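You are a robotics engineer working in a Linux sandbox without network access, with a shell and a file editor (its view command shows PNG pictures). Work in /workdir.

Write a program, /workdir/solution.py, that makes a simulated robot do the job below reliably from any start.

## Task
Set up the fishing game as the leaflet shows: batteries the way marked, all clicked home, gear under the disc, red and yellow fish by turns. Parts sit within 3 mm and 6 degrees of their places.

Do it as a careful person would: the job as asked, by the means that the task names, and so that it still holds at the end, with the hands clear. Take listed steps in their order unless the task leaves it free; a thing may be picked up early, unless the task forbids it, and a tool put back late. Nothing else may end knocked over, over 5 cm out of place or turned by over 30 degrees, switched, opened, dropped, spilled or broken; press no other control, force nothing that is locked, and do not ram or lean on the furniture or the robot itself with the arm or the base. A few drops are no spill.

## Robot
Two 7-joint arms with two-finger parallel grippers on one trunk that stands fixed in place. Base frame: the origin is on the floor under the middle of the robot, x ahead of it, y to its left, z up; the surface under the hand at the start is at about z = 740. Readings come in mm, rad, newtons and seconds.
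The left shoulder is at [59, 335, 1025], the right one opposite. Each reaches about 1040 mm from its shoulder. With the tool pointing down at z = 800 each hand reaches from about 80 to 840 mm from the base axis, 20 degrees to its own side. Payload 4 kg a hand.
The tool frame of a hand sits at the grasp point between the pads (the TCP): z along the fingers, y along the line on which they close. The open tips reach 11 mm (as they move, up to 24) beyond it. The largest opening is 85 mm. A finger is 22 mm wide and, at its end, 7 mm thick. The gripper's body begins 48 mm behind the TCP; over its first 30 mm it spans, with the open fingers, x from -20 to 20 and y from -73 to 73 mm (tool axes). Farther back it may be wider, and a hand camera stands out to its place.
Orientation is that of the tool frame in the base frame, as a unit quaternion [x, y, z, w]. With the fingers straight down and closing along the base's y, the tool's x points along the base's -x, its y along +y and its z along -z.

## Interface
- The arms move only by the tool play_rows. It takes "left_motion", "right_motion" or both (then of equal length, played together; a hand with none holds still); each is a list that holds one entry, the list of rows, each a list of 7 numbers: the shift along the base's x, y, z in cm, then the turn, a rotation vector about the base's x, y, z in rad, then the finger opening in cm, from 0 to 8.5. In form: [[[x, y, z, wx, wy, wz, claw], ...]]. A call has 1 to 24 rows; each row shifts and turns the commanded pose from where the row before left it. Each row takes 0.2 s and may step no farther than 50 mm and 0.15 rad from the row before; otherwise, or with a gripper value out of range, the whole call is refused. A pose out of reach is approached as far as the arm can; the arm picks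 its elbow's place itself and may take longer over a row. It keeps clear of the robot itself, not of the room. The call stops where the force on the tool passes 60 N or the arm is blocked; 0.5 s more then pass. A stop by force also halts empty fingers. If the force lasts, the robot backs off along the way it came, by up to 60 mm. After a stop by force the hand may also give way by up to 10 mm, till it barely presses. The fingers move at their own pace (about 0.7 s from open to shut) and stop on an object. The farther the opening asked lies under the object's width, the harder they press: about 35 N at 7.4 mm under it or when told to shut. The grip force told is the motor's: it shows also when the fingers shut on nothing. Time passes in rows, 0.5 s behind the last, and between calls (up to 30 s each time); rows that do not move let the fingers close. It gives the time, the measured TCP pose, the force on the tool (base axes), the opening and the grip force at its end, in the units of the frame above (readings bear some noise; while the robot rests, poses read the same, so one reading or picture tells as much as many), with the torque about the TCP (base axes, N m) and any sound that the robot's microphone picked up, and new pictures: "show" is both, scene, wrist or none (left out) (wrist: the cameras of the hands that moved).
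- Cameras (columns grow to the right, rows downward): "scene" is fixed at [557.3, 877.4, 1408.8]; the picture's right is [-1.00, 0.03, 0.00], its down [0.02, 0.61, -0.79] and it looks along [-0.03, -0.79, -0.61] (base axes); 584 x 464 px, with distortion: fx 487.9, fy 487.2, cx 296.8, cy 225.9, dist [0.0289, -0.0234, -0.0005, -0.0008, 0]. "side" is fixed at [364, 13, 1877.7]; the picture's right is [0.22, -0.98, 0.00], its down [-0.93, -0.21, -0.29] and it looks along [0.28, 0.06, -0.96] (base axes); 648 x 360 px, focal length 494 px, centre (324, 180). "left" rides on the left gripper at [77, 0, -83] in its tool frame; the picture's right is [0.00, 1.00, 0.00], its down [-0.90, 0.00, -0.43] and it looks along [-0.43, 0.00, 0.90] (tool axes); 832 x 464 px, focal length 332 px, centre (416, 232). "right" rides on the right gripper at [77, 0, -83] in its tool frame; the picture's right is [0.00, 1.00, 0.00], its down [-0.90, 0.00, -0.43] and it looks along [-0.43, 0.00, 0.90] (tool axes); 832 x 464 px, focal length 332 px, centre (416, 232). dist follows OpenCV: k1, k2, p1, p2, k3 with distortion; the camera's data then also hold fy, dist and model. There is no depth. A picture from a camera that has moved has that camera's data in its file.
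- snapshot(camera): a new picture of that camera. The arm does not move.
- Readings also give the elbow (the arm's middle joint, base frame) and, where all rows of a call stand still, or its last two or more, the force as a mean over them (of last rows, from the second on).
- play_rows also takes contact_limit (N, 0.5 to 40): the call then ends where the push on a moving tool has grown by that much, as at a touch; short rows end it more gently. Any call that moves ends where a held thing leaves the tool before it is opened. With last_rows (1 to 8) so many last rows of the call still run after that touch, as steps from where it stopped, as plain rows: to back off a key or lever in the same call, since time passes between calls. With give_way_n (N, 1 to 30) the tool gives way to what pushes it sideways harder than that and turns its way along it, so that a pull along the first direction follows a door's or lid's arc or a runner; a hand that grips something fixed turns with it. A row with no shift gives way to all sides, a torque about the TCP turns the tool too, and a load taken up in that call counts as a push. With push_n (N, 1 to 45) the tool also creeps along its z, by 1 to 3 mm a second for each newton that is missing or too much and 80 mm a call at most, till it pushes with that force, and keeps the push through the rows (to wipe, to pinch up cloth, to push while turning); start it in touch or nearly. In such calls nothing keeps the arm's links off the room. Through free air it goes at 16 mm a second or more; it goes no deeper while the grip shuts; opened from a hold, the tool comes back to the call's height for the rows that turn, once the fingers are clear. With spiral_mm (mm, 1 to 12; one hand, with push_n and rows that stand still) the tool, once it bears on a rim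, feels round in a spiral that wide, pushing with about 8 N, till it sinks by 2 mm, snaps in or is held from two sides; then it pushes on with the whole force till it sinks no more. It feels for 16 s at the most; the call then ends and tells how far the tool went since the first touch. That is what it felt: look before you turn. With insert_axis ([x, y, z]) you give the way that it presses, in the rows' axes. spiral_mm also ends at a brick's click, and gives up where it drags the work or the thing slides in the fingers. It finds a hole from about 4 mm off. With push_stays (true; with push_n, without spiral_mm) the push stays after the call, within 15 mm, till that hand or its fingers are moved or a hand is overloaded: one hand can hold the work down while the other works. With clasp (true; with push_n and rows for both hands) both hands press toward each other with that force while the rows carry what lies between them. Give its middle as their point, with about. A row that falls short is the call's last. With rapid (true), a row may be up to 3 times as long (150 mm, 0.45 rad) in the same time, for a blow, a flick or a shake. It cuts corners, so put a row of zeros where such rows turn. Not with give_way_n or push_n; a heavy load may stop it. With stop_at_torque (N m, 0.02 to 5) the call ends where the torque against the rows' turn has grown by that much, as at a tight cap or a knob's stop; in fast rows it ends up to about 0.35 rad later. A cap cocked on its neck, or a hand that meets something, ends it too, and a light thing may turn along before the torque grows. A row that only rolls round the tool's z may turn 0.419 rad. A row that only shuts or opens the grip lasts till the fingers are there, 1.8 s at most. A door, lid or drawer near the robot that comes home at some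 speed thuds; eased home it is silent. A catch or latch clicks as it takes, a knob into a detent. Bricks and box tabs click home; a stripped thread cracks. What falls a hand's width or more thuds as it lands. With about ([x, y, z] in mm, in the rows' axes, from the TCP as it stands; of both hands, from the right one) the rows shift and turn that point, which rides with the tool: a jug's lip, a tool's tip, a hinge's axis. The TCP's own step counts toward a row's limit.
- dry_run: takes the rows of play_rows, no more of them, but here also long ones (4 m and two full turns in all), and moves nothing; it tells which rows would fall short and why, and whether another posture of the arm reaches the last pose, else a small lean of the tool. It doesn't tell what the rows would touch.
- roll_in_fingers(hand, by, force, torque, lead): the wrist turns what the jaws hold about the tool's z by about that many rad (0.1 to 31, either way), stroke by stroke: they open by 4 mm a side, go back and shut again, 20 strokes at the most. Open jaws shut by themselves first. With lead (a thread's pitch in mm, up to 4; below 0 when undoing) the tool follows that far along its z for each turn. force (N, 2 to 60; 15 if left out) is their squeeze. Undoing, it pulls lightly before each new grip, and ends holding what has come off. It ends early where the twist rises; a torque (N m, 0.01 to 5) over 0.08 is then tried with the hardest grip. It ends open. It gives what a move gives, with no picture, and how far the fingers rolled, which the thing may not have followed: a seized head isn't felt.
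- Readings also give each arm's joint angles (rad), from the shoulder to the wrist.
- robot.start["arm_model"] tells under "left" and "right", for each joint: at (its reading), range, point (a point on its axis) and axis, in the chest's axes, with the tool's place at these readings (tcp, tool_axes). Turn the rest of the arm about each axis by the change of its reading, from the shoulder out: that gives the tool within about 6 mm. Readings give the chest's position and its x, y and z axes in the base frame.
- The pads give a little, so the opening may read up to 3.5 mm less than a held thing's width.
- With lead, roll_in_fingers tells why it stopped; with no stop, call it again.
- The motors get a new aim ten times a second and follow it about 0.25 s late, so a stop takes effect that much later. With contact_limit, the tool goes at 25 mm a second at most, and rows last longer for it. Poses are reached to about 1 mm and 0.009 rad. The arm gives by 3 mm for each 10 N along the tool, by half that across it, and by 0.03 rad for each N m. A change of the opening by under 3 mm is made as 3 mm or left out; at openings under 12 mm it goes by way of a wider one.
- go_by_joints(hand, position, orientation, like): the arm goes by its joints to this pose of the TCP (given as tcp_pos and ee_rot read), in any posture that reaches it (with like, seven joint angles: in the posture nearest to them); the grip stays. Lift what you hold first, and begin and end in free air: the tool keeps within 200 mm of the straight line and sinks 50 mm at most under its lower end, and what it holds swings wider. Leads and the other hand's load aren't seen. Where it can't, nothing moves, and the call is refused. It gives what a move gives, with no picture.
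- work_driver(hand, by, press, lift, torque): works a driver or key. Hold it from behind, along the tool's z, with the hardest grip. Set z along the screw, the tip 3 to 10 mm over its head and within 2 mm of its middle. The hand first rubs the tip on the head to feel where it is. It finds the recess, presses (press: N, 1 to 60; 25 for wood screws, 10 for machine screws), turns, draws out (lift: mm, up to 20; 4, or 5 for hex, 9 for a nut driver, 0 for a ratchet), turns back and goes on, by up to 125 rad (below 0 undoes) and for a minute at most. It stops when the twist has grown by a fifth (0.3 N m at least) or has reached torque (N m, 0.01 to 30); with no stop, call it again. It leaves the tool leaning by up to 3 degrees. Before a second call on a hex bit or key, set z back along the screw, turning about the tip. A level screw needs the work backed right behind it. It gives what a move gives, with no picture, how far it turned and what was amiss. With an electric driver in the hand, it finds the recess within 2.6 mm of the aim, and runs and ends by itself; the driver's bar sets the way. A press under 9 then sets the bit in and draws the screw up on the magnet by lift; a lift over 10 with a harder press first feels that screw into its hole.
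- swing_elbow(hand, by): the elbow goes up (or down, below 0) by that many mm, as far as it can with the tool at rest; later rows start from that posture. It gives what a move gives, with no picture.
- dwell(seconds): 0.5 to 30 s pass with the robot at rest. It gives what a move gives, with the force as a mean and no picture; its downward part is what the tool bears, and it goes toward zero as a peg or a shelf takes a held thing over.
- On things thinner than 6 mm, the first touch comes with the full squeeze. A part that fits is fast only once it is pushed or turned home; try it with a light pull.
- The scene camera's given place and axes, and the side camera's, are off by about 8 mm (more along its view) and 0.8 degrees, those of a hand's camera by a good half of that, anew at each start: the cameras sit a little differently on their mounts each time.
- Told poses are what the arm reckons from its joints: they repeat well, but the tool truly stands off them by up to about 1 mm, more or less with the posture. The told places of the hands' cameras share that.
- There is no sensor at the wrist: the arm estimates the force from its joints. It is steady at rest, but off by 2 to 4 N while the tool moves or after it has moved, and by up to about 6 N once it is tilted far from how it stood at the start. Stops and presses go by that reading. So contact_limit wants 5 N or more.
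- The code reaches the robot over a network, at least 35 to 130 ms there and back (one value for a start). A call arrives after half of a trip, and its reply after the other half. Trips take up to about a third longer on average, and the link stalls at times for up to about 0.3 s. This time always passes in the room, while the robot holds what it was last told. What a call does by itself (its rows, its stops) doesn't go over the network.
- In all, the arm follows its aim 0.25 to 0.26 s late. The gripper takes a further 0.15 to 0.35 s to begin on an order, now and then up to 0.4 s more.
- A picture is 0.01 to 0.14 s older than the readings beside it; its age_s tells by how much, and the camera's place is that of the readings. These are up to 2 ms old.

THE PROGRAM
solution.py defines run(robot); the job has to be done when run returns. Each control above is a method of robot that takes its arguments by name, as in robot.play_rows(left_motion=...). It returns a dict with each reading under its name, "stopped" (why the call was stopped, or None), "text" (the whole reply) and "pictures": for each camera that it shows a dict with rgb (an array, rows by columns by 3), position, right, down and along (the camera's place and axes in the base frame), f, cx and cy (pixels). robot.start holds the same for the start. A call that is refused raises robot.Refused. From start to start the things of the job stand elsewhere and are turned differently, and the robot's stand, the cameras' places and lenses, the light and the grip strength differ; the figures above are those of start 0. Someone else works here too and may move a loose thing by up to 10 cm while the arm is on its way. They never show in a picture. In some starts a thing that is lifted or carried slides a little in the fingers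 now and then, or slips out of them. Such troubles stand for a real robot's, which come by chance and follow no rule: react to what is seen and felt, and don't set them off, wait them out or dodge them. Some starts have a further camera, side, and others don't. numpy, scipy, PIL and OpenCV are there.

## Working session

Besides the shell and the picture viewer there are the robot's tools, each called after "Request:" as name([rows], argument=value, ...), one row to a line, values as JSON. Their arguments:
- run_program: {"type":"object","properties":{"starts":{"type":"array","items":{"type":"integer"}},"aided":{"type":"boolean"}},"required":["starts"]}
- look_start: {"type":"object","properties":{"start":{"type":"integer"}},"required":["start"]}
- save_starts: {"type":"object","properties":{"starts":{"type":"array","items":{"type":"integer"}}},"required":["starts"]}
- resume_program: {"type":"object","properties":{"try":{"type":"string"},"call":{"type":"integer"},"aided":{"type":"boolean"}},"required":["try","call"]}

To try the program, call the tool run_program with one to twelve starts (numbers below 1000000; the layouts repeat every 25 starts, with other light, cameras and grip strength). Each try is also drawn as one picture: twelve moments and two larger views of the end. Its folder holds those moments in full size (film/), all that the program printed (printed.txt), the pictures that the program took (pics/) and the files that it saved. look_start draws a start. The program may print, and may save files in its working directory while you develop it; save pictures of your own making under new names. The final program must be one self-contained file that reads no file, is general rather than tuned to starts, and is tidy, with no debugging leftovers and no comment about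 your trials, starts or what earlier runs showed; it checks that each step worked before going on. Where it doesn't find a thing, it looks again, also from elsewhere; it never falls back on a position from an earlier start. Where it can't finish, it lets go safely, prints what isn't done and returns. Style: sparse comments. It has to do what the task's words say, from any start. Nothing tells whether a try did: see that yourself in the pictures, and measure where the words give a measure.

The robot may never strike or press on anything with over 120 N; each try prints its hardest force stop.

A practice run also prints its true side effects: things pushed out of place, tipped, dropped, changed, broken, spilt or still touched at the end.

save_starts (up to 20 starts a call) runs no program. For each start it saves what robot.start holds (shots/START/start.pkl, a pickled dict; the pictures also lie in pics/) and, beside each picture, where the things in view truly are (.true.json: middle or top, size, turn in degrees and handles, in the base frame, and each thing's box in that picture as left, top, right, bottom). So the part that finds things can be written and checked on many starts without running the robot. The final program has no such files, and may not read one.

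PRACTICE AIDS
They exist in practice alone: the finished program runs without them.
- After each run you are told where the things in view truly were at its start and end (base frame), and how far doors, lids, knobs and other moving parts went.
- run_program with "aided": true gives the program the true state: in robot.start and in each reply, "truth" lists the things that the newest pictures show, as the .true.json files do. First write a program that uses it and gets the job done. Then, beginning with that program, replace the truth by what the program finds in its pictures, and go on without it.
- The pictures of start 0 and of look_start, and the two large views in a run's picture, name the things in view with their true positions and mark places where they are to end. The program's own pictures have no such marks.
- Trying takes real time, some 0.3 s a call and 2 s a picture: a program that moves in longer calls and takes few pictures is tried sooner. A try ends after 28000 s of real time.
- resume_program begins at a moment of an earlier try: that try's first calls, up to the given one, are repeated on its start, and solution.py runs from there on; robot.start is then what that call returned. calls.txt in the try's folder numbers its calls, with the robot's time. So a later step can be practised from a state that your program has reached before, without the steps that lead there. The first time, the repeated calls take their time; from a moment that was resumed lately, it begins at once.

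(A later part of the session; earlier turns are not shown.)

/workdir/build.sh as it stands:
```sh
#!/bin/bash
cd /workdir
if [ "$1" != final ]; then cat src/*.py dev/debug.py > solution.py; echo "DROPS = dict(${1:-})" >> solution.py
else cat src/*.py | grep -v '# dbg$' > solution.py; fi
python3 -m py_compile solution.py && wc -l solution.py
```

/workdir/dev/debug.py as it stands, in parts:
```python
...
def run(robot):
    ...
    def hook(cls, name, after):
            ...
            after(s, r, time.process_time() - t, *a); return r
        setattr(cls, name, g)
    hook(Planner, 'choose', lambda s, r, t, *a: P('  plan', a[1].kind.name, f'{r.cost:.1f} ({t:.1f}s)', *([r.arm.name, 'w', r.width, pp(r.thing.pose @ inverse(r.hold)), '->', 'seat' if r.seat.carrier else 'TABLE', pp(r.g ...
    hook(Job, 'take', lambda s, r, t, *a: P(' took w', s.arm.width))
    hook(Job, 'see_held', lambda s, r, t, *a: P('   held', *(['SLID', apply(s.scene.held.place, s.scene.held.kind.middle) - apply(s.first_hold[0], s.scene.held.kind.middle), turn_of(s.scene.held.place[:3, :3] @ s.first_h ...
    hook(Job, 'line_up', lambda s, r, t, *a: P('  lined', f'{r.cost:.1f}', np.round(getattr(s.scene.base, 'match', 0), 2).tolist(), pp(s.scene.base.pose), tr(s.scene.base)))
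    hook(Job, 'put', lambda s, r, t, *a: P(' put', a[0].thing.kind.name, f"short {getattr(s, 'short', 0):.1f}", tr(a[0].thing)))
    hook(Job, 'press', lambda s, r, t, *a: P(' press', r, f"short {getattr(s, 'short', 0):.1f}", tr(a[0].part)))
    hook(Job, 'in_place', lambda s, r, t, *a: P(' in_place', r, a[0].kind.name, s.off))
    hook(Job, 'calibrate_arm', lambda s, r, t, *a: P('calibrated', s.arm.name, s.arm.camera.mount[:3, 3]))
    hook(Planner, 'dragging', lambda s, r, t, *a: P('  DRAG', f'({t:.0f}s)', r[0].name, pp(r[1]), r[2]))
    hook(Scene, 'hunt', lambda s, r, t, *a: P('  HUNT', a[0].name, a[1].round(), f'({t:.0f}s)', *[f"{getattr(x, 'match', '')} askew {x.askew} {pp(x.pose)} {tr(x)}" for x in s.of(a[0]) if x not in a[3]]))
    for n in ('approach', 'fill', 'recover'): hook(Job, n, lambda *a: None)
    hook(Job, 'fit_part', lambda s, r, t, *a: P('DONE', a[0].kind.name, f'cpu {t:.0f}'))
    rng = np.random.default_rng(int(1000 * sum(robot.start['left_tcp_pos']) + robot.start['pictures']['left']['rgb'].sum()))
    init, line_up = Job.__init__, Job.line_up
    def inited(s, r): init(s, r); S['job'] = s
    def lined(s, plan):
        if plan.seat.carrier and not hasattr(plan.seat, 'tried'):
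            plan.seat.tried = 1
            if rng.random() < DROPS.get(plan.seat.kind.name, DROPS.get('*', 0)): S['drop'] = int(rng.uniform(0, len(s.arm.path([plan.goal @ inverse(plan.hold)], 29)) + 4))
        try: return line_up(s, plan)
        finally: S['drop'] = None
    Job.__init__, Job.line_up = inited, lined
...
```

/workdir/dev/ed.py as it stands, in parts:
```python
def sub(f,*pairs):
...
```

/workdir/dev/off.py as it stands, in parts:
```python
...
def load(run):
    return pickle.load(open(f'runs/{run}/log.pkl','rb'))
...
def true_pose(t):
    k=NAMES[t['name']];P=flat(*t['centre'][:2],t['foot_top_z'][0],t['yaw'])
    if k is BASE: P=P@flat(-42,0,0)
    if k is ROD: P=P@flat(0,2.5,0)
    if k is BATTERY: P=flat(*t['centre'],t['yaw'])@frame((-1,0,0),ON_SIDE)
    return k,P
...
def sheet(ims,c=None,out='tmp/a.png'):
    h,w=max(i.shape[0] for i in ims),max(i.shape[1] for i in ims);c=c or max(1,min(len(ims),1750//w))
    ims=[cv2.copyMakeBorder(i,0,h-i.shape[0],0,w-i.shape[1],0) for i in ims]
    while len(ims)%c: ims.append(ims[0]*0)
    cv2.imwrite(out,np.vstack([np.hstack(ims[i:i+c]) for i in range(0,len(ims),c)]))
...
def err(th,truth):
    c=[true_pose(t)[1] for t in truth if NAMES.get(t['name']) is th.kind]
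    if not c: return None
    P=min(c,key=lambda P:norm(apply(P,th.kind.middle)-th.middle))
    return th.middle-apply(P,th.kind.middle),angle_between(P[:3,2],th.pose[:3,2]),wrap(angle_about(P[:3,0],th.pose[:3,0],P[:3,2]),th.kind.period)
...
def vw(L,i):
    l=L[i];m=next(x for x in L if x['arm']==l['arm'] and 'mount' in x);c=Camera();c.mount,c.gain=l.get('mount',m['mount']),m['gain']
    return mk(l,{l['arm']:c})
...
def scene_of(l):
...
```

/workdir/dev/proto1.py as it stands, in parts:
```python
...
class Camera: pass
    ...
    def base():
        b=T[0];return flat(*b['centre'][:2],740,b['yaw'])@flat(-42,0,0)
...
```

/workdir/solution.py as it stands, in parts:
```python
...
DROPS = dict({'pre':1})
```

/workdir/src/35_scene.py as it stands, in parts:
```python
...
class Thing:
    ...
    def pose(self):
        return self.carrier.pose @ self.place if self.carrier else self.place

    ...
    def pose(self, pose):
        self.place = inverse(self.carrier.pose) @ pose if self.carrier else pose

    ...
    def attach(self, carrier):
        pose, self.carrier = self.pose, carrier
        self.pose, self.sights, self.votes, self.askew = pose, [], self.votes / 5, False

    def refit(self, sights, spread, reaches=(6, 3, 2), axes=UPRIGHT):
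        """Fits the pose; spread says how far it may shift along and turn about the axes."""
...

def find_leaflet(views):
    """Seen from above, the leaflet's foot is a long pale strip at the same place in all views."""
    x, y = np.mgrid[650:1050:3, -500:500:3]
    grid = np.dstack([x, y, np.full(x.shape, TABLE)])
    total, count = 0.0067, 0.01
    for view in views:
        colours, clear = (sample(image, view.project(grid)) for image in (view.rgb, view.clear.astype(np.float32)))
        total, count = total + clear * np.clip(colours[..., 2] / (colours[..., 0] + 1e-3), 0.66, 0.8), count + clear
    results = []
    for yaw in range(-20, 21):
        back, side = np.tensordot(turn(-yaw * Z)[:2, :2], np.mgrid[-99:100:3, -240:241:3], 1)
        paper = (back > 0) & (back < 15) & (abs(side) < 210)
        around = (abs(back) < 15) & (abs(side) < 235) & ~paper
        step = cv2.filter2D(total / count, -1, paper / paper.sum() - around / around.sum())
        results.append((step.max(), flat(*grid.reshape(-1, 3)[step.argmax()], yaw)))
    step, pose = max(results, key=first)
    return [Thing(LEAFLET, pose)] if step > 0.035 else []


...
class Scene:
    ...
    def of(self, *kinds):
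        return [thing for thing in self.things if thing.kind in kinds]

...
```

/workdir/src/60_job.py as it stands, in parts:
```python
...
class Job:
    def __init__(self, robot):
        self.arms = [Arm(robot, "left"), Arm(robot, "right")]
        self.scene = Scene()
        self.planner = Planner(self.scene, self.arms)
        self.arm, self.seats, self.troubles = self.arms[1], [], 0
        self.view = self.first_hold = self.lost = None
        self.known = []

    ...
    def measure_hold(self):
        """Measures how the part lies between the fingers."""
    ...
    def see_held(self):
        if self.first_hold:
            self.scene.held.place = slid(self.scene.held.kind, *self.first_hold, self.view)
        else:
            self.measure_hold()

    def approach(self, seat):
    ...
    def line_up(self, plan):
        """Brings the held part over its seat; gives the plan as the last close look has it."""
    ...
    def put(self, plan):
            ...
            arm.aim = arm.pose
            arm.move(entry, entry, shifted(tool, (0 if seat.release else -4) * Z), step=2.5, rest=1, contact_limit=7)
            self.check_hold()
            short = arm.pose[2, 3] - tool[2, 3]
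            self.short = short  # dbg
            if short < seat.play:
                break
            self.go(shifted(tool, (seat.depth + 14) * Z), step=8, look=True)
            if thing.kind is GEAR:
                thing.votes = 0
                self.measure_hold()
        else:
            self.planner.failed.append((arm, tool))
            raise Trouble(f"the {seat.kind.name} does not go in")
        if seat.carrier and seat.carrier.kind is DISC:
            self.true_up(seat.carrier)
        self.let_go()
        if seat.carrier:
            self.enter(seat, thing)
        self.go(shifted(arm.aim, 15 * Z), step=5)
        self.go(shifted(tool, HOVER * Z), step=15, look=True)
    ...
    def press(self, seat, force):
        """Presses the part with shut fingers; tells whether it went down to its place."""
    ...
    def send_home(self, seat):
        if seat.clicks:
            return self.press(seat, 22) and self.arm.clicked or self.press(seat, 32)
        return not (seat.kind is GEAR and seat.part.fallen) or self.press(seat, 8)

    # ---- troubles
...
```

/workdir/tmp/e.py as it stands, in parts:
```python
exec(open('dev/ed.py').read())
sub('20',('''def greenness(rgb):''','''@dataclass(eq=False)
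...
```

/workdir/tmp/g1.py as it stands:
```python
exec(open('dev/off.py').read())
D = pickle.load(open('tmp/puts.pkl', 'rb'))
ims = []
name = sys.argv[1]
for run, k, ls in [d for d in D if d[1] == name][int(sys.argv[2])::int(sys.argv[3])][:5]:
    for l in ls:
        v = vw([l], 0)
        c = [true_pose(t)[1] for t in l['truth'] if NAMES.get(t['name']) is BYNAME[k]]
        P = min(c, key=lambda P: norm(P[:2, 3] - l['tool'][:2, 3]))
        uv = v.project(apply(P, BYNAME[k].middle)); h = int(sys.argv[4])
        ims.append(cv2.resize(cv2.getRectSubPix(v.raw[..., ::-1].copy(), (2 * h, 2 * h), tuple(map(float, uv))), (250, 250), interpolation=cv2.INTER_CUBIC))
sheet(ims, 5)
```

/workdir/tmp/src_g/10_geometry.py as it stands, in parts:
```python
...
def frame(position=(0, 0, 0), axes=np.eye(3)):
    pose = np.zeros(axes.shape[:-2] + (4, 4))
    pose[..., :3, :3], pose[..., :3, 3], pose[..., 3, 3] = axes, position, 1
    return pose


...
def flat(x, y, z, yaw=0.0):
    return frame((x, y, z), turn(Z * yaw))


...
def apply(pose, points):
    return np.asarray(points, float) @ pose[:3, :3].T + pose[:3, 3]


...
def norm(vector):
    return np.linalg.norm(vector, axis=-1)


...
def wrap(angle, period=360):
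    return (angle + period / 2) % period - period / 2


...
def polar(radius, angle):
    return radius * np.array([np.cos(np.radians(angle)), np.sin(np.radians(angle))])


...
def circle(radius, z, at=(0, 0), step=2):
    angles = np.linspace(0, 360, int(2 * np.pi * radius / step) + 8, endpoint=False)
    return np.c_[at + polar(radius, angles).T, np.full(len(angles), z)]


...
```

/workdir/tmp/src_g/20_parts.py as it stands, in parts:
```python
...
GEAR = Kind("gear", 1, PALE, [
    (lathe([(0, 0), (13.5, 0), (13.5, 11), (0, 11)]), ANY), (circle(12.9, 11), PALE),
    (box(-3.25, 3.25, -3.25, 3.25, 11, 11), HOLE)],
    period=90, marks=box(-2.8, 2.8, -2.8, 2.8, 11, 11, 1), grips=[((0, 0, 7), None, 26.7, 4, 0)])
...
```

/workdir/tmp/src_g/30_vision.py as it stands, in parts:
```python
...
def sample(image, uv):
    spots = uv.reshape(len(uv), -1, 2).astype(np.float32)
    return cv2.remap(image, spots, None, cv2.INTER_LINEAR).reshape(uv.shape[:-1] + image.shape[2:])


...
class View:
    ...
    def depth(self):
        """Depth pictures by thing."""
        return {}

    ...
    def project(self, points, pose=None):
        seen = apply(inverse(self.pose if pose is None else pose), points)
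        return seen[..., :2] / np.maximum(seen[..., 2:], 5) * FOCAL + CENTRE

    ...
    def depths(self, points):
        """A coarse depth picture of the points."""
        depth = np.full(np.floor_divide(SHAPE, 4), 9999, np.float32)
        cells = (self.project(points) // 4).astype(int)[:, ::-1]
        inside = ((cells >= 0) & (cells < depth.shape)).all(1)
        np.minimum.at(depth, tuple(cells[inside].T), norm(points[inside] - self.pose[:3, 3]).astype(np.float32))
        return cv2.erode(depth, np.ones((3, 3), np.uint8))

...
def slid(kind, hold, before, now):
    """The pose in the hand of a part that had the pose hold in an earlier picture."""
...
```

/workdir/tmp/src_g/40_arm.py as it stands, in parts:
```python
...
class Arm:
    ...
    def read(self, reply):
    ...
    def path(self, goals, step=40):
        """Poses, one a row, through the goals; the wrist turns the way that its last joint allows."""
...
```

View /workdir/tmp/a.png

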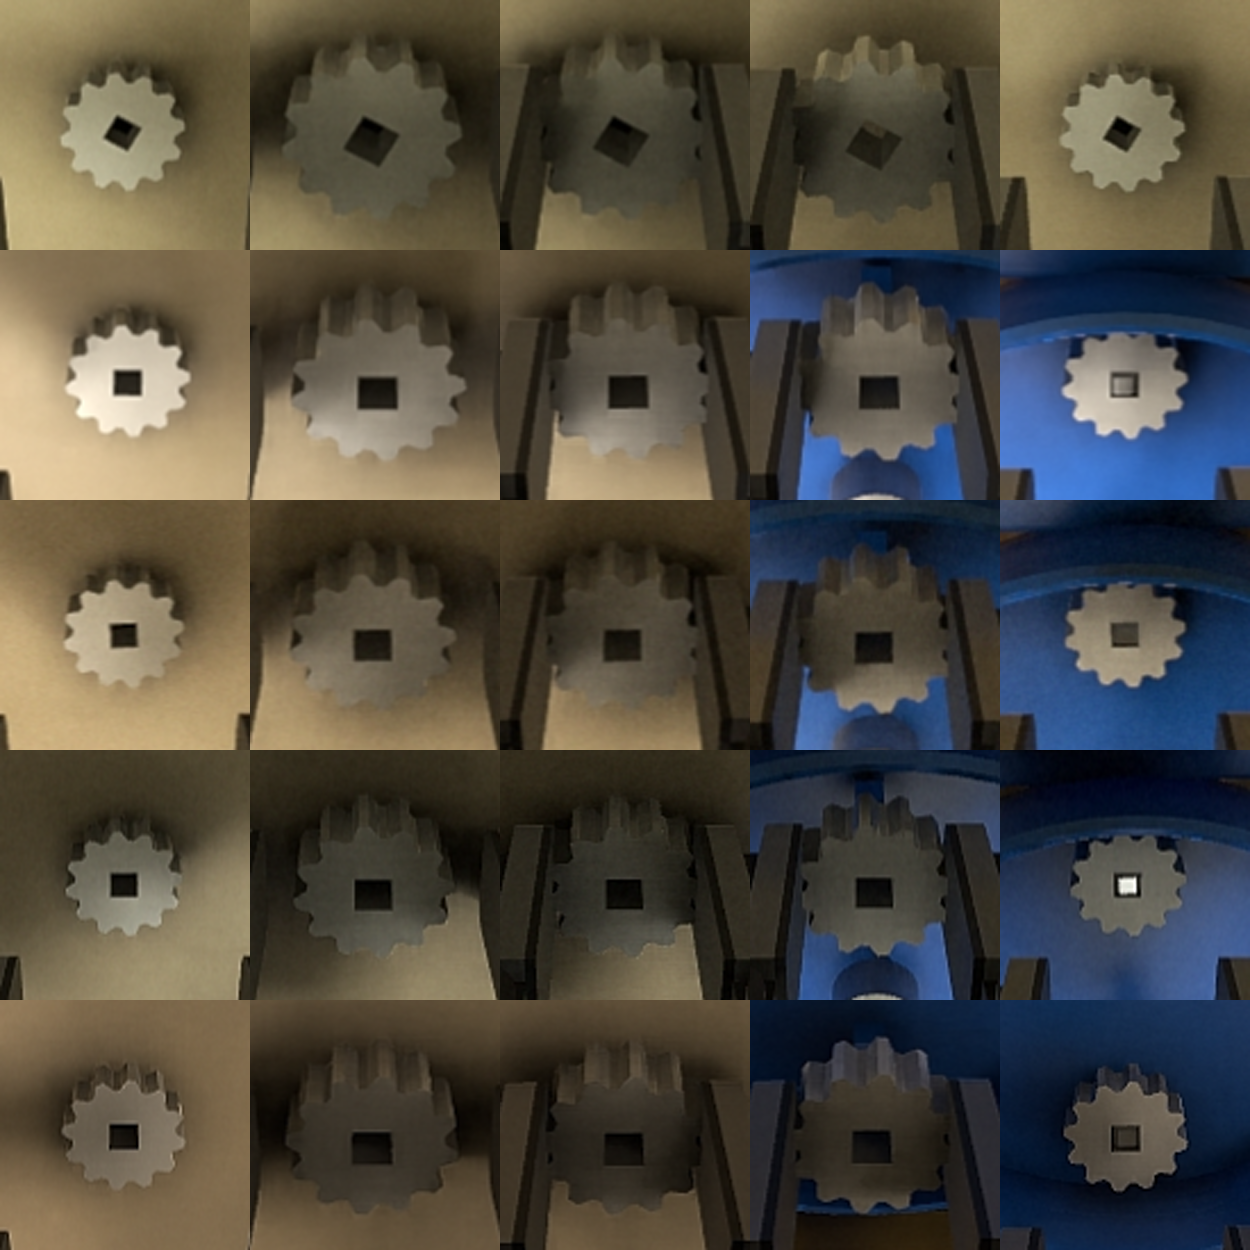

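```bash
cd /workdir && export OMP_NUM_THREADS=1 && python3 tmp/g1.py rod 1 9 80 && cp tmp/a.png tmp/b.png && cat > tmp/g2.py <<'E'
exec(open('dev/off.py').read())
D = pickle.load(open('tmp/puts.pkl', 'rb'))
ims = []
for run, k, ls in [d for d in D if d[1] == 'end'][1::9][:3]:
    for l in ls:
        v = vw([l], 0)
        P = dict(l['things'])['base']
        uv = v.project(apply(P, (45, 0, 60)))
        ims.append(cv2.resize(cv2.getRectSubPix(v.raw[..., ::-1].copy(), (440, 330), tuple(map(float, uv))), None, fx=1.5, fy=1.5, interpolation=cv2.INTER_CUBIC))
sheet(ims, 2)
E
python3 tmp/g2.py
```

```text
(no output)
```

View /workdir/tmp/b.png

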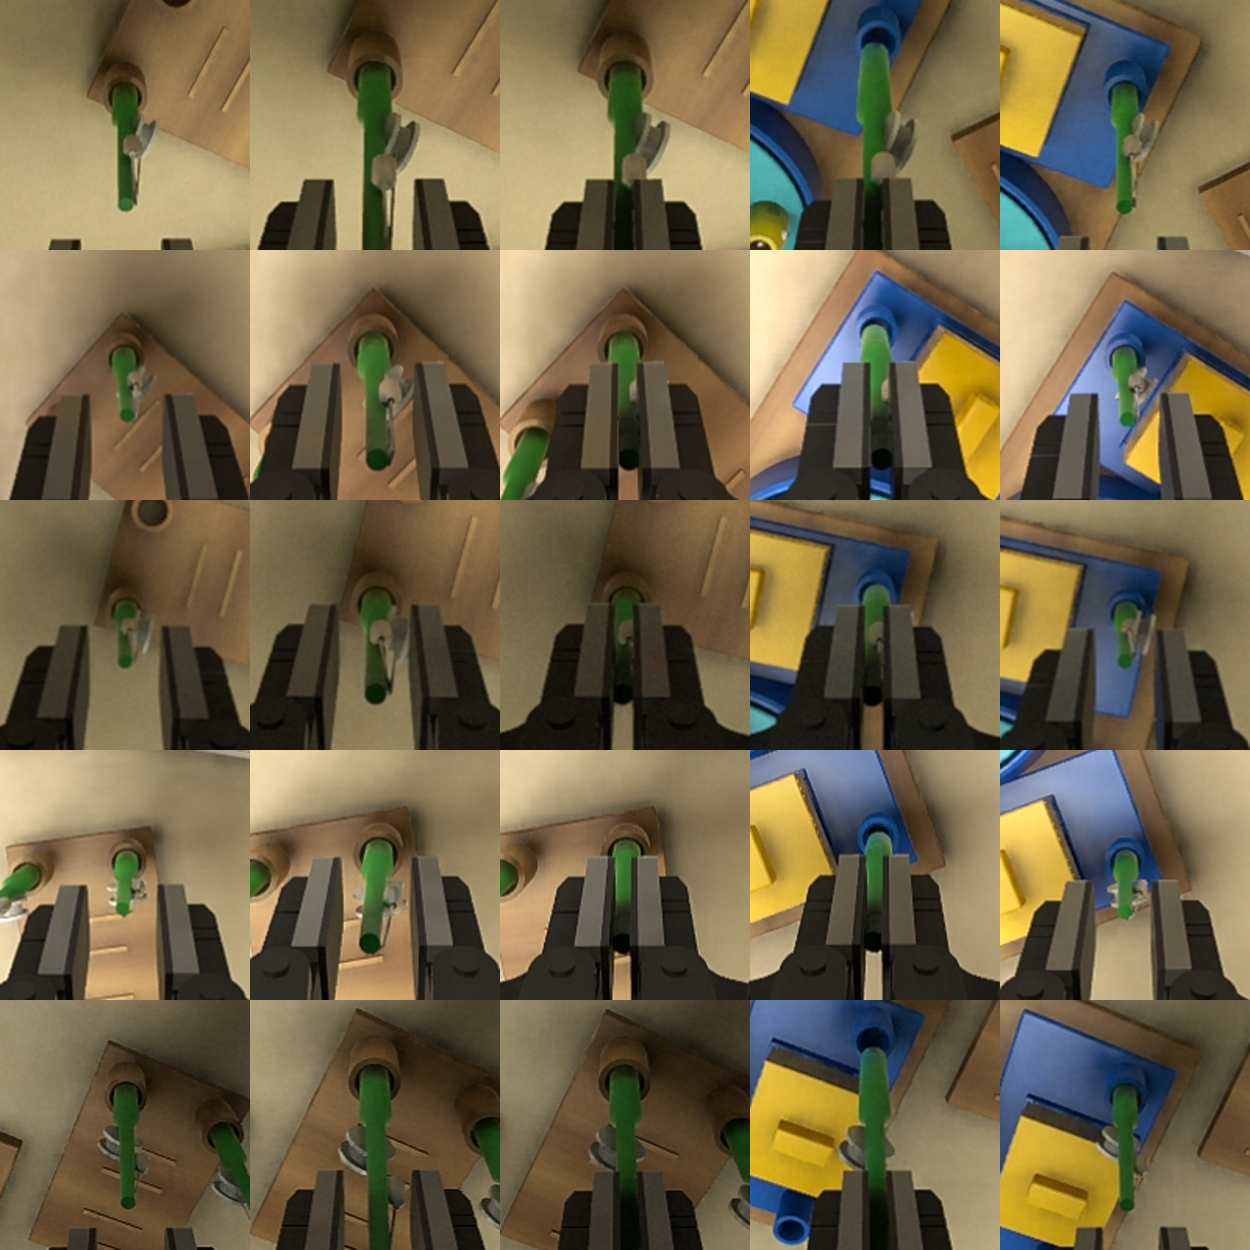

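View /workdir/tmp/a.png

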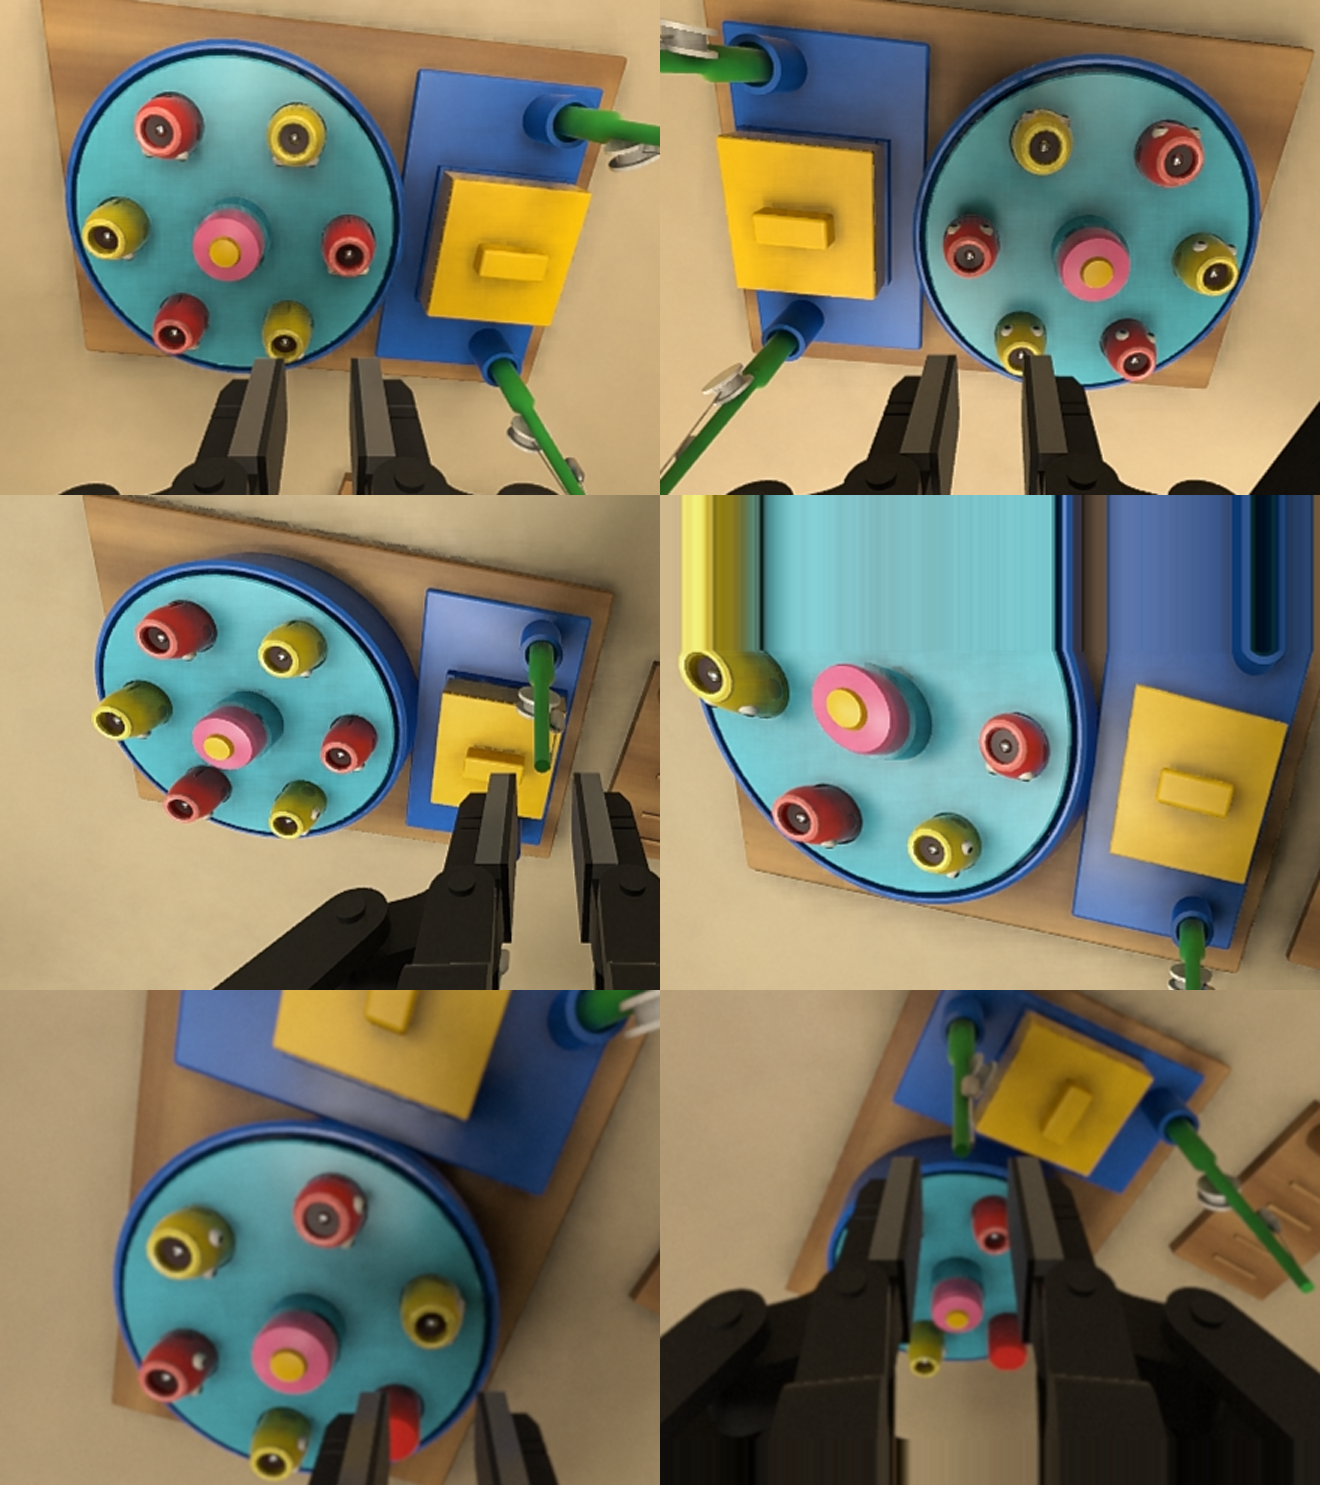

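```bash
cd /workdir && export OMP_NUM_THREADS=1 && cat > tmp/g3.py <<'E'
exec(open('dev/off.py').read())
import os
if not os.path.exists('tmp/gears.pkl'):
    pickle.dump([d for d in pickle.load(open('tmp/puts.pkl', 'rb')) if d[1] == 'gear'], open('tmp/gears.pkl', 'wb'))
D = pickle.load(open('tmp/gears.pkl', 'rb'))
R = []
for run, k, ls in D:
    l = ls[3]; v = vw([l], 0)
    if 'things' not in l: continue
    sc = scene_of(l); th = min(sc.of(GEAR), key=lambda t: norm(t.middle - l['tool'][:3, 3]))
    th.attach(None)
    if th in sc.seated: sc.seated.remove(th)
    e0 = err(th, l['truth'])
    class J: pass
    j = J(); j.scene, j.view = sc, v; sc.held = th
    es = []
    for n in range(2):
        th.votes = 0
        v.depth.setdefault(th, v.depths(apply(th.pose, GEAR.skin)))
        Job.measure_hold(j); es.append(err(th, l['truth']))
    eb = err(sc.base, l['truth'])
    b = eb[0] if eb else 0 * X
    R.append([e0[2], es[0][2], es[1][2], norm((e0[0] - b)[:2]), norm((es[0][0] - b)[:2]), norm((es[1][0] - b)[:2]), norm(es[1][0] - e0[0])])
    if abs(np.array(R[-1][:3])).max() > 2.4 or R[-1][-1] > 0.7: print(run, np.round(R[-1], 1))
R = abs(np.array(R)); print(len(R)); print(R.mean(0)); print(R.max(0))
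E
python3 tmp/g3.py
```

```text
022_start401 [16.1  2.6 -2.1  1.   2.   2.   1. ]
022_start403 [-2.8 -1.6 -3.   0.7  0.8  0.8  0.1]
022_start423 [ 3.  -0.   1.   0.7  0.4  0.4  0.4]
023_start418 [-2.8  1.6  2.5  2.   2.5  2.5  0.6]
023_start422 [-7.4 -0.1  0.4  0.7  0.8  0.8  0.1]
024_start418 [ 2.6 -2.1 -1.5  0.8  0.7  0.7  0.2]
024_start504 [-0.2  3.3  0.6  0.7  0.9  0.7  0.3]
024_start511 [ -8.2 -41.9  31.2   4.2   5.7   5.8   1.8]
025_start622 [1.4 2.3 3.3 0.4 0.5 0.5 0.1]
44
[1.55 1.83 1.59 0.84 0.92 0.92 0.18]
[16.05 41.88 31.25  4.49  5.73  5.79  1.76]
```

```bash
cd /workdir && export OMP_NUM_THREADS=1 && cat > tmp/g4.py <<'E'
exec(open('dev/off.py').read())
D = pickle.load(open('tmp/gears.pkl', 'rb'))
acc = []; ims = []; ph = []
for run, k, ls in D:
    l = ls[4]; v = vw([l], 0)
    if run in ('022_start401', '024_start511', '023_start418', '025_start622'):
        for x in ls[2:]:
            w = vw([x], 0); P = [true_pose(t)[1] for t in x['truth'] if t['name'] == 'drive gear'][0]
            ims.append(cv2.resize(cv2.getRectSubPix(w.raw[..., ::-1].copy(), (120, 120), tuple(map(float, w.project(apply(P, 11 * Z))))), (200, 200)))
    sc = scene_of(l); th = min(sc.of(GEAR), key=lambda t: norm(t.middle - l['tool'][:3, 3]))
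    if th not in sc.seated: continue
    P = [true_pose(t)[1] for t in l['truth'] if t['name'] == 'drive gear'][0]
    th.attach(None); th.pose = frame(th.pose[:3, 3], P[:3, :3])
    th.refit([(v, GEAR.pieces, v.clear, 1)], (3, 3, .1, .01, .01, .01))
    g = np.mgrid[-18:18:0.18, -18:18:0.18, 11:12].T[0]
    acc.append(sample(v.rgb, v.project(apply(th.pose, g))))
    a = np.arange(0, 360, 2.); c = sample(v.rgb, v.project(apply(th.pose, np.array([(*polar(13, x), 11) for x in a]))))[:, 0]
    ph.append(np.degrees(np.angle((c * np.exp(12j * np.radians(a))).sum())) / 12)
print(np.round(ph, 1), np.median(ph))
m = np.mean(acc, 0); sheet(ims + [np.uint8(np.clip(m / m.max() * 255, 0, 255))[..., ::-1]], 6)
E
python3 tmp/g4.py; grep -n "def circle" -A4 src/10_geometry.py; sed -n '/^class Scene/,$p' src/35_scene.py | grep -n "spin\|GEAR"
```

```text
[ 7.9  7.7  7.4  7.3  7.9  7.5  7.8  7.7  7.7  7.5  6.7  7.5  8.5  7.3  7.9  7.4  7.4  7.   7.1  7.3 -8.   7.   7.3 -7.7  7.4  7.5  7.4  7.6  7.4  7.3  7.2  7.6  7.1  8.   7.6  7.1  7.5] 7.434306918088269
112:def circle(radius, z, at=(0, 0), step=2):
113-    angles = np.linspace(0, 360, int(2 * np.pi * radius / step) + 8, endpoint=False)
114-    return np.c_[at + polar(radius, angles).T, np.full(len(angles), z)]
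115-
116-
91:            thing.spin(view, clear)
113:        for spin in (0, 7, -7, 14, -14, 21, -21, 28, -28) if thing.carrier else [0]:
115:                thing.place = flat(0, 0, before[2, 3], heading(before[:, 0]) + spin)
146:            if kind is GEAR and not shows_bore(view, thing.pose):
190:        covered = [{DISC: GEAR, COVER: BATTERY}.get(thing.kind) for thing in self.seated]
```

View /workdir/tmp/a.png

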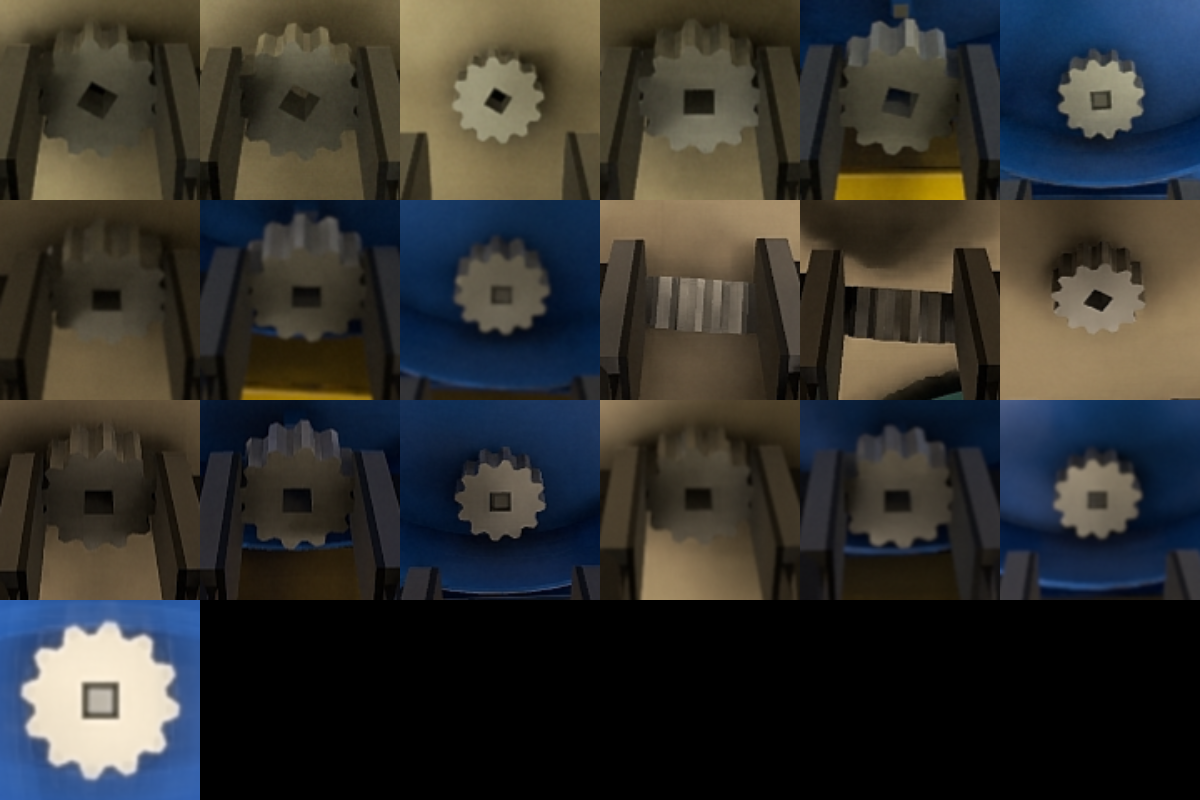

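```bash
cd /workdir && export OMP_NUM_THREADS=1 && rm tmp/puts.pkl && cp -r src tmp/src_h && python3 - <<'E'
exec(open('dev/ed.py').read())
sub('35', ('''def find_leaflet(views):''', '''def tooth_offset(view, pose):
    """By how many degrees the gear's twelve teeth are turned from the pose, whichever face is up."""
    ring = circle(13, 11, step=0.5)
    wave = sample(view.rgb, view.project(apply(pose, ring)))[:, 0] @ (ring @ (1, 1j, 0)) ** 12
    return abs(wrap(np.angle(wave, deg=True) / 12 - 7.5, 15))


def find_leaflet(views):'''))
sub('60', ('''        if self.first_hold:
            self.scene.held.place = slid(self.scene.held.kind, *self.first_hold, self.view)
        else:
            self.measure_hold()
''', '''        thing = self.scene.held
        if not self.first_hold:
            self.measure_hold()
            return
        thing.place = slid(thing.kind, *self.first_hold, self.view)
        if thing.kind is GEAR:
            # It may turn between the pads once it is off the table.
            thing.votes = 0
            self.measure_hold()
'''), ('''            if thing.kind is GEAR:
                thing.votes = 0
                self.measure_hold()
        else:
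            self.planner''', '''        else:
            self.planner'''), ('''        return not (seat.kind is GEAR and seat.part.fallen) or self.press(seat, 8)
''', '''        if seat.kind is GEAR:
            return (not seat.part.fallen or self.press(seat, 8)) and tooth_offset(self.view, seat.pose) < 4.5
        return True
'''))
E
cat > tmp/g5.py <<'E'
exec(open('dev/off.py').read())
D = pickle.load(open('tmp/gears.pkl', 'rb'))
out = []
for run, k, ls in D:
    l = ls[4]; v = vw([l], 0)
    sc = scene_of(l); th = min(sc.of(GEAR), key=lambda t: norm(t.middle - l['tool'][:3, 3]))
    if th not in sc.seated: continue
    t = {x['name']: x for x in l['truth']}
    out.append(f"{wrap(t['drive gear']['yaw'] - t['fishing game base']['yaw'], 90):.0f}:{tooth_offset(v, sc.base.pose @ flat(58, 0, 20)):.1f}")
print(*out)
E
python3 tmp/g5.py; sed -n '/^class Scene/,$p' src/35_scene.py
```

```text
4:4.1 2:2.0 0:0.1 0:0.0 -1:1.2 0:0.4 0:0.4 0:0.3 -3:2.8 -1:0.9 -1:1.7 0:0.1 3:4.2 -1:0.4 0:0.2 7:7.3 0:0.3 -3:2.7 -2:2.2 0:0.1 -1:0.9 1:0.0 0:0.2 -1:1.6 -1:1.5 -1:0.7 1:0.5 -1:1.1 0:0.2 0:0.5 -1:1.5 0:0.4 0:0.1 -1:0.1 -2:1.6 0:0.5 0:0.0
class Scene:
    def __init__(self):
        self.things, self.kept = [], {}
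        self.base, self.held = Thing(BASE, np.eye(4), doubted=True), None
        self.seated, self.due = [], set()

    def of(self, *kinds):
        return [thing for thing in self.things if thing.kind in kinds]

    def loose(self, kind):
        return [thing for thing in self.of(kind) if not thing.carrier and not thing.doubted]

    def riders(self, thing):
        """The fish in the disc, which are followed as part of it."""
        return [part for part in self.seated if part.carrier is thing and thing.kind is DISC]

    def relief(self, *without):
        without += (self.held, *[thing for thing in self.seated if thing.kind is BATTERY])
        return Relief([thing for thing in self.things if thing not in without])

    def in_the_way(self, kind, pose):
        """The loose parts that lie where a thing of this kind is to go."""
        room = Relief([Thing(kind, pose)])
        return [thing for thing in self.things if thing.kind.grips and not thing.carrier
                and room.heights(apply(thing.pose, thing.kind.skin)).max() > TABLE]

    def floors(self, kind):
        """The relief of what a thing of this kind may lie on."""
        things = [thing for thing in self.of(*FLOORS)
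                  if kind.grips and thing.kind is not kind and thing is not self.held]
        key = np.round([thing.pose[:3] * (50, 50, 50, 0.3) for thing in things]).tobytes()
        if key not in self.kept:
            self.kept = {**dict(list(self.kept.items())[-4:]), key: Relief(things)}

    def clear_for(self, view, thing):
        """The pixels at which nothing comes between the camera and the thing."""
        for other in [thing] + self.things:
            if other not in view.depth:
                view.depth[other] = view.depths(apply(other.pose, other.kind.skin))
        own = np.where(view.depth[thing] < 9999, view.depth[thing], norm(thing.middle - view.pose[:3, 3]))
        others = [other for other in self.things if other not in [thing] + self.riders(thing)]
        nearest = np.min([own] + [view.depth[other] for other in others], axis=0)
        return view.clear & (nearest > own - 4).repeat(4, 0).repeat(4, 1)

    def settle(self, thing):
        """Rests a thing squarely on what is under it, if it nearly does."""
        kind, axes = thing.kind, thing.pose[:3, :3]
        lean = kind.righting(axes)
        square = norm(lean) < (2 if kind is ROD and axes[2, 2] < 0.5 else 9)
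        if square:
            thing.pose = turned_about(thing.pose, lean, thing.middle)
        gap = self.floors(kind).gap(apply(thing.pose, kind.skin))
        if (-15 if square else -4) < gap < (25 if kind is ROD and axes[2, 2] > 0.98 else 5):
            thing.pose = shifted(thing.pose, -gap * Z)

    def follow(self, view, thing):
        """Fits the thing to the picture; false if it is not there, None if the picture cannot tell."""
        kind, clear = thing.kind, self.clear_for(view, thing)
        if kind is BASE or kind is DISC and thing in self.seated:
            return self.trace(view, thing, clear)
        sight = (view, kind.pieces, clear, 1)
        match, seen, pose = likeness(view, kind, thing.pose, view.tones, clear, 12)
        if seen < 0.45:
            return None
        if match < (0.8 if kind is DISC else 0.5):
            return None if match > 0.2 and (seen < 0.8 or kind is ROD) and kind is not DISC else False
        distance = norm(view.pose[:3, 3] - thing.middle)
        if thing.view and distance > 280 and seen < 0.7 and kind.grips:
            return None
        if kind is COVER and seen > 0.8:
            other, _, crosswise = likeness(view, kind, pose @ flat(0, 0, 0, 90), view.tones, clear, 4)
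            thing.votes += (match - other) * (seen - 0.8) / distance ** 3
            pose, thing.votes = crosswise if thing.votes < 0 else pose, abs(thing.votes)
        fits = []
        for start in (shifted(pose, thing.middle - apply(pose, kind.middle)), pose):
            thing.pose = start
            thing.refit([sight], (5, 5, 0.1, 0.1, 0.1, 1 if kind.round else 10))
            fits.append((view.edges(kind.pieces, thing.pose, clear, 1)[3], thing.pose))
        thing.pose = pose = max(fits, key=first)[1]
        thing.view = view
        if kind.grips and distance < 280 and seen > 0.7 and not thing.carrier:
            thing.sights = thing.sights[-2:] + [sight]
            if len(thing.sights) > 1:
                thing.refit(thing.sights, (6, 6, 4, 5, 5, 10))
            if min(old.edges(pieces, thing.pose, free, 2)[3] for old, pieces, free, _ in thing.sights) < 0.4:
                thing.pose, thing.sights = pose, [sight]
        if not thing.carrier and not thing.askew:
            self.settle(thing)
        if kind.marks is not None:
            thing.spin(view, clear)
        thing.refit([sight], (5, 5, 0.3, 0.1, 0.1, 10), (4, 2))
        return True

    def sits(self, view, part):
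        """Whether a seated part shows just where it belongs; None if the picture cannot tell."""
        kind, place, middle = part.kind, part.place, part.middle
        found = self.follow(view, part)
        if found:
            near, clear = norm(part.middle - middle) < (3.5 if kind.radius < 40 else 7), self.clear_for(view, part)
            part.refit([(view, kind.pieces, clear, 1)], (2, 2, 0.3, 1, 1, 1), (4, 2))
            found = bool(near and view.edges(kind.pieces, part.pose, clear, 2)[3] > 0.56)
        part.place = place
        return found

    def trace(self, view, thing, clear):
        """Follows the base or the disc on it by edges alone, of which a small part is enough."""
        pieces = thing.kind.pieces + [(apply(part.place, points), tone)
                                      for part in self.riders(thing) for points, tone in part.kind.pieces]
        if len(view.outline(pieces, thing.pose, clear)[0]) < 50:
            return None
        before, sights = thing.place, [(view, pieces, clear, 1)]
        for spin in (0, 7, -7, 14, -14, 21, -21, 28, -28) if thing.carrier else [0]:
            if thing.carrier:
                thing.place = flat(0, 0, before[2, 3], heading(before[:, 0]) + spin)
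                thing.refit(sights, (1, 1, 0.01, 0.01, 0.01, 5), (12, 6, 3, 2))
            else:
                thing.place = flat(*before[:2, 3], TABLE, heading(before[:, 0]))
                thing.refit(sights, (3, 3, 0.3, 0.1, 0.1, 2), (10, 5, 3, 2))
            points, _, _, share = view.edges(pieces, thing.pose, clear, 2)
            thing.match = len(points), share  # dbg
            if share > 0.5 and (thing.kind.moved(before, thing.place) < 6 or share > 0.62 and len(points) > 90):
                thing.view, thing.doubted = view, False
                return True
        thing.place = before
        if share > 0.62 and not thing.carrier:
            return None
        thing.doubted = True
        return False

    def search(self, view, kind, tones, clear):
        for area, uv in blobs((tones & kind.tone > 0) & clear):
            place = view.ground(uv, TABLE + 20)
            size = np.sqrt(area) * apply(inverse(view.pose), place)[2] / FOCAL
            if not on_table(place) or size < 0.3 * np.median(np.ptp(kind.hull, axis=0)):
                continue
            match, pose = best_pose(view, kind, uv, TABLE, tones, clear)
            gap = self.floors(kind).gap(apply(pose, kind.skin))
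            if gap < -3 and match > 0.3:
                match, pose = best_pose(view, kind, uv, TABLE - gap, tones, clear)
            thing = Thing(kind, pose)
            if match < 0.5 or not self.follow(view, thing):
                continue
            match, seen, _ = likeness(view, kind, thing.pose, tones, self.clear_for(view, thing) & clear)
            thing.match = np.round([match, seen], 2)  # dbg
            if kind is GEAR and not shows_bore(view, thing.pose):
                continue
            if match + 0.15 * (seen - 1) > 0.68 and self.floors(kind).sunk(apply(thing.pose, kind.skin)) < 0.3:
                self.things.append(thing)
                explain(view, thing, tones, clear)

    def search_base(self, view):
        """Looks for the base together with the parts that are on it."""
        whole, clear = copy(BASE), view.clear
        whole.pieces = BASE.pieces + [
            (apply(inverse(self.base.pose) @ thing.pose, points), tone if thing.kind in FLOORS and tone < HOLE else ANY)
            for thing in self.seated for points, tone in thing.kind.pieces]
        if self.held:
            clear = clear & (view.paint(self.held.kind.pieces, self.held.pose) == 0)
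        match, pose = rough_base(view, whole, clear)
        if match > 0.65:
            found = Thing(whole, pose)
            found.refit([(view, whole.pieces, clear, 1)], (10, 10, 0.1, 0.1, 0.1, 10), (20, 10, 5, 3))
            points, _, _, share = view.edges(whole.pieces, found.pose, clear, 3)
            if share > 0.55 and len(points) > 120:
                self.base.pose, self.base.view, self.base.doubted = found.pose, view, False
                view.depth.clear()
                self.things += [self.base] * (self.base not in self.things)

    def search_holder(self, view, holder, tones, clear):
        """Finds the end at which the rods stand. Till one is needed or taken, they count as there even unseen."""
        for yaw, sign in ((0, 1), (180, -1)) if holder.view is view else ():
            tubes = [holder.pose @ flat(0, 0, 0, yaw) @ flat(*at, 10) for at in TUBES]
            holder.votes += sign * sum(likeness(view, ROD, tube, view.tones, view.clear, 5)[0] ** 2 for tube in tubes)
        if holder.votes < 0:
            holder.pose, holder.votes = holder.pose @ flat(0, 0, 0, 180), -holder.votes
        self.things = [thing for thing in self.things if thing.kind is not ROD or thing.view]
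        for at in TUBES:
            rod = Thing(ROD, holder.pose @ flat(*at, 10))
            self.things = [other for other in self.things if other.kind is not ROD or other.carrier
                           or other.view is view or not 6 < norm(other.middle - rod.middle) < 25]
            if all(norm(other.middle - rod.middle) > 25 for other in self.of(ROD)):
                found = self.follow(view, rod)
                if found or ROD not in self.due or found is None and len(self.of(ROD)) < ROD.count:
                    self.things.append(rod)
                    explain(view, rod, tones, clear)

    def unexplained(self, view):
        tones, clear = view.tones.copy(), view.clear.copy()
        covered = [{DISC: GEAR, COVER: BATTERY}.get(thing.kind) for thing in self.seated]
        for thing in self.things:
            if thing.kind not in covered:
                explain(view, thing, tones, clear)
        return tones, clear

    def verdicts(self, thing, views):
        """For each picture that has the thing's place in sight, whether it bears the pose out."""
        for view in views:
            clear = self.clear_for(view, thing)
            match, seen, _ = likeness(view, thing.kind, thing.pose, view.tones, clear, 1)
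            if seen > 0.6:
                yield match > 0.65 and view.edges(thing.kind.pieces, thing.pose, clear, 3)[3] > 0.45

    def hunt(self, kind, place, views, known):
        """Finds a part that may lie in any way, in pictures of one place from several sides."""
        for thing in [thing for thing in self.things if thing.kind.grips and not thing.carrier]:
            skin, verdicts = apply(thing.pose, thing.kind.skin), list(self.verdicts(thing, views))
            plain = skin[:, 2].min() < TABLE + 2 or thing.kind is ROD and thing.pose[2, 2] > 0.98
            sunk = self.floors(thing.kind).sunk(skin)
            if thing in known:
                if verdicts.count(False) > (0 if sunk > 0.1 else 1):
                    self.things.remove(thing)
            elif not (plain and sunk < 0.005 and verdicts and all(verdicts)):
                self.things.remove(thing)
        if any(thing not in known for thing in self.loose(kind)):
            return
        pictures = [(view, *self.unexplained(view)) for view in views]
        for spot in spots_in_space(kind, pictures, place):
            thing = Thing(kind, frame(spot - kind.rests[0] @ kind.middle + 8 * Z, kind.rests[0]), view=views[0])
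            near = [(view, tones, clear & self.clear_for(view, thing)) for view, tones, clear in pictures]
            match, pose = pose_in_space(kind, near, spot, self.floors(kind))
            thing.pose = pose = shifted(pose, max(TABLE - apply(pose, kind.hull)[:, 2].min(), 0) * Z)
            thing.match = round(match, 2)  # dbg
            if match > 0.55 and on_table(thing.middle) and self.relief().overlap(apply(pose, kind.skin), 4) > -10:
                self.settle(thing)
                thing.askew = kind.moved(pose, thing.pose) > 3.5
                thing.pose = pose if thing.askew else thing.pose
                thing.sights = [(view, kind.pieces, clear, 1) for view, _, clear in near
                                if view.edges(kind.pieces, pose, clear, 2)[3] > 0.45]
                self.things.append(thing)
                return

    def notice(self, view):
        """Brings the list of things up to date with a new picture."""
        if self.base in self.things:
            self.follow(view, self.base)
        if self.base.doubted:
            self.search_base(view)
        if self.base.doubted:
            return
        for disc in self.of(DISC):
            if disc in self.seated:
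                self.follow(view, disc)
        for kind in KINDS:
            for thing in self.loose(kind):
                if self.follow(view, thing) is False:
                    self.things.remove(thing)
        tones, clear = self.unexplained(view)
        for kind in KINDS:
            for holder in self.of(HOLDER) if kind is ROD else ():
                self.search_holder(view, holder, tones, clear)
            sure = [thing for thing in self.of(kind) if (thing.view is view or thing.carrier) and not thing.fallen]
            if len(sure) < kind.count:
                self.search(view, kind, tones, clear)
```

```bash
cd /workdir && python3 - <<'E'
p='dev/debug.py'
s=open(p).read()
s=s.replace("""        try: return line_up(s, plan)
""","""        try:
            plan = line_up(s, plan)
            if DROPS.get('twist') and plan.seat.carrier and plan.seat.kind is GEAR and not S.get('twisted'):
                S['twisted'] = 1; plan.goal = plan.goal @ flat(0, 0, 0, 6.5 * rng.choice([-1, 1])); P('INJECT twist')
            return plan
""",1)
s=s.replace("""    hook(Job, 'in_place',""","""    hook(Job, 'send_home', lambda s, r, t, *a: a[0].kind is GEAR and P(' TEETH', r, round(tooth_offset(s.view, a[0].pose), 1)))
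    hook(Job, 'in_place',""",1)
open(p,'w').write(s)
E
./build.sh "{'twist':1,'*':0.25,'rod':0.4,'disc':0.1,'battery':0.5}"
```

```text
2157 solution.py
```

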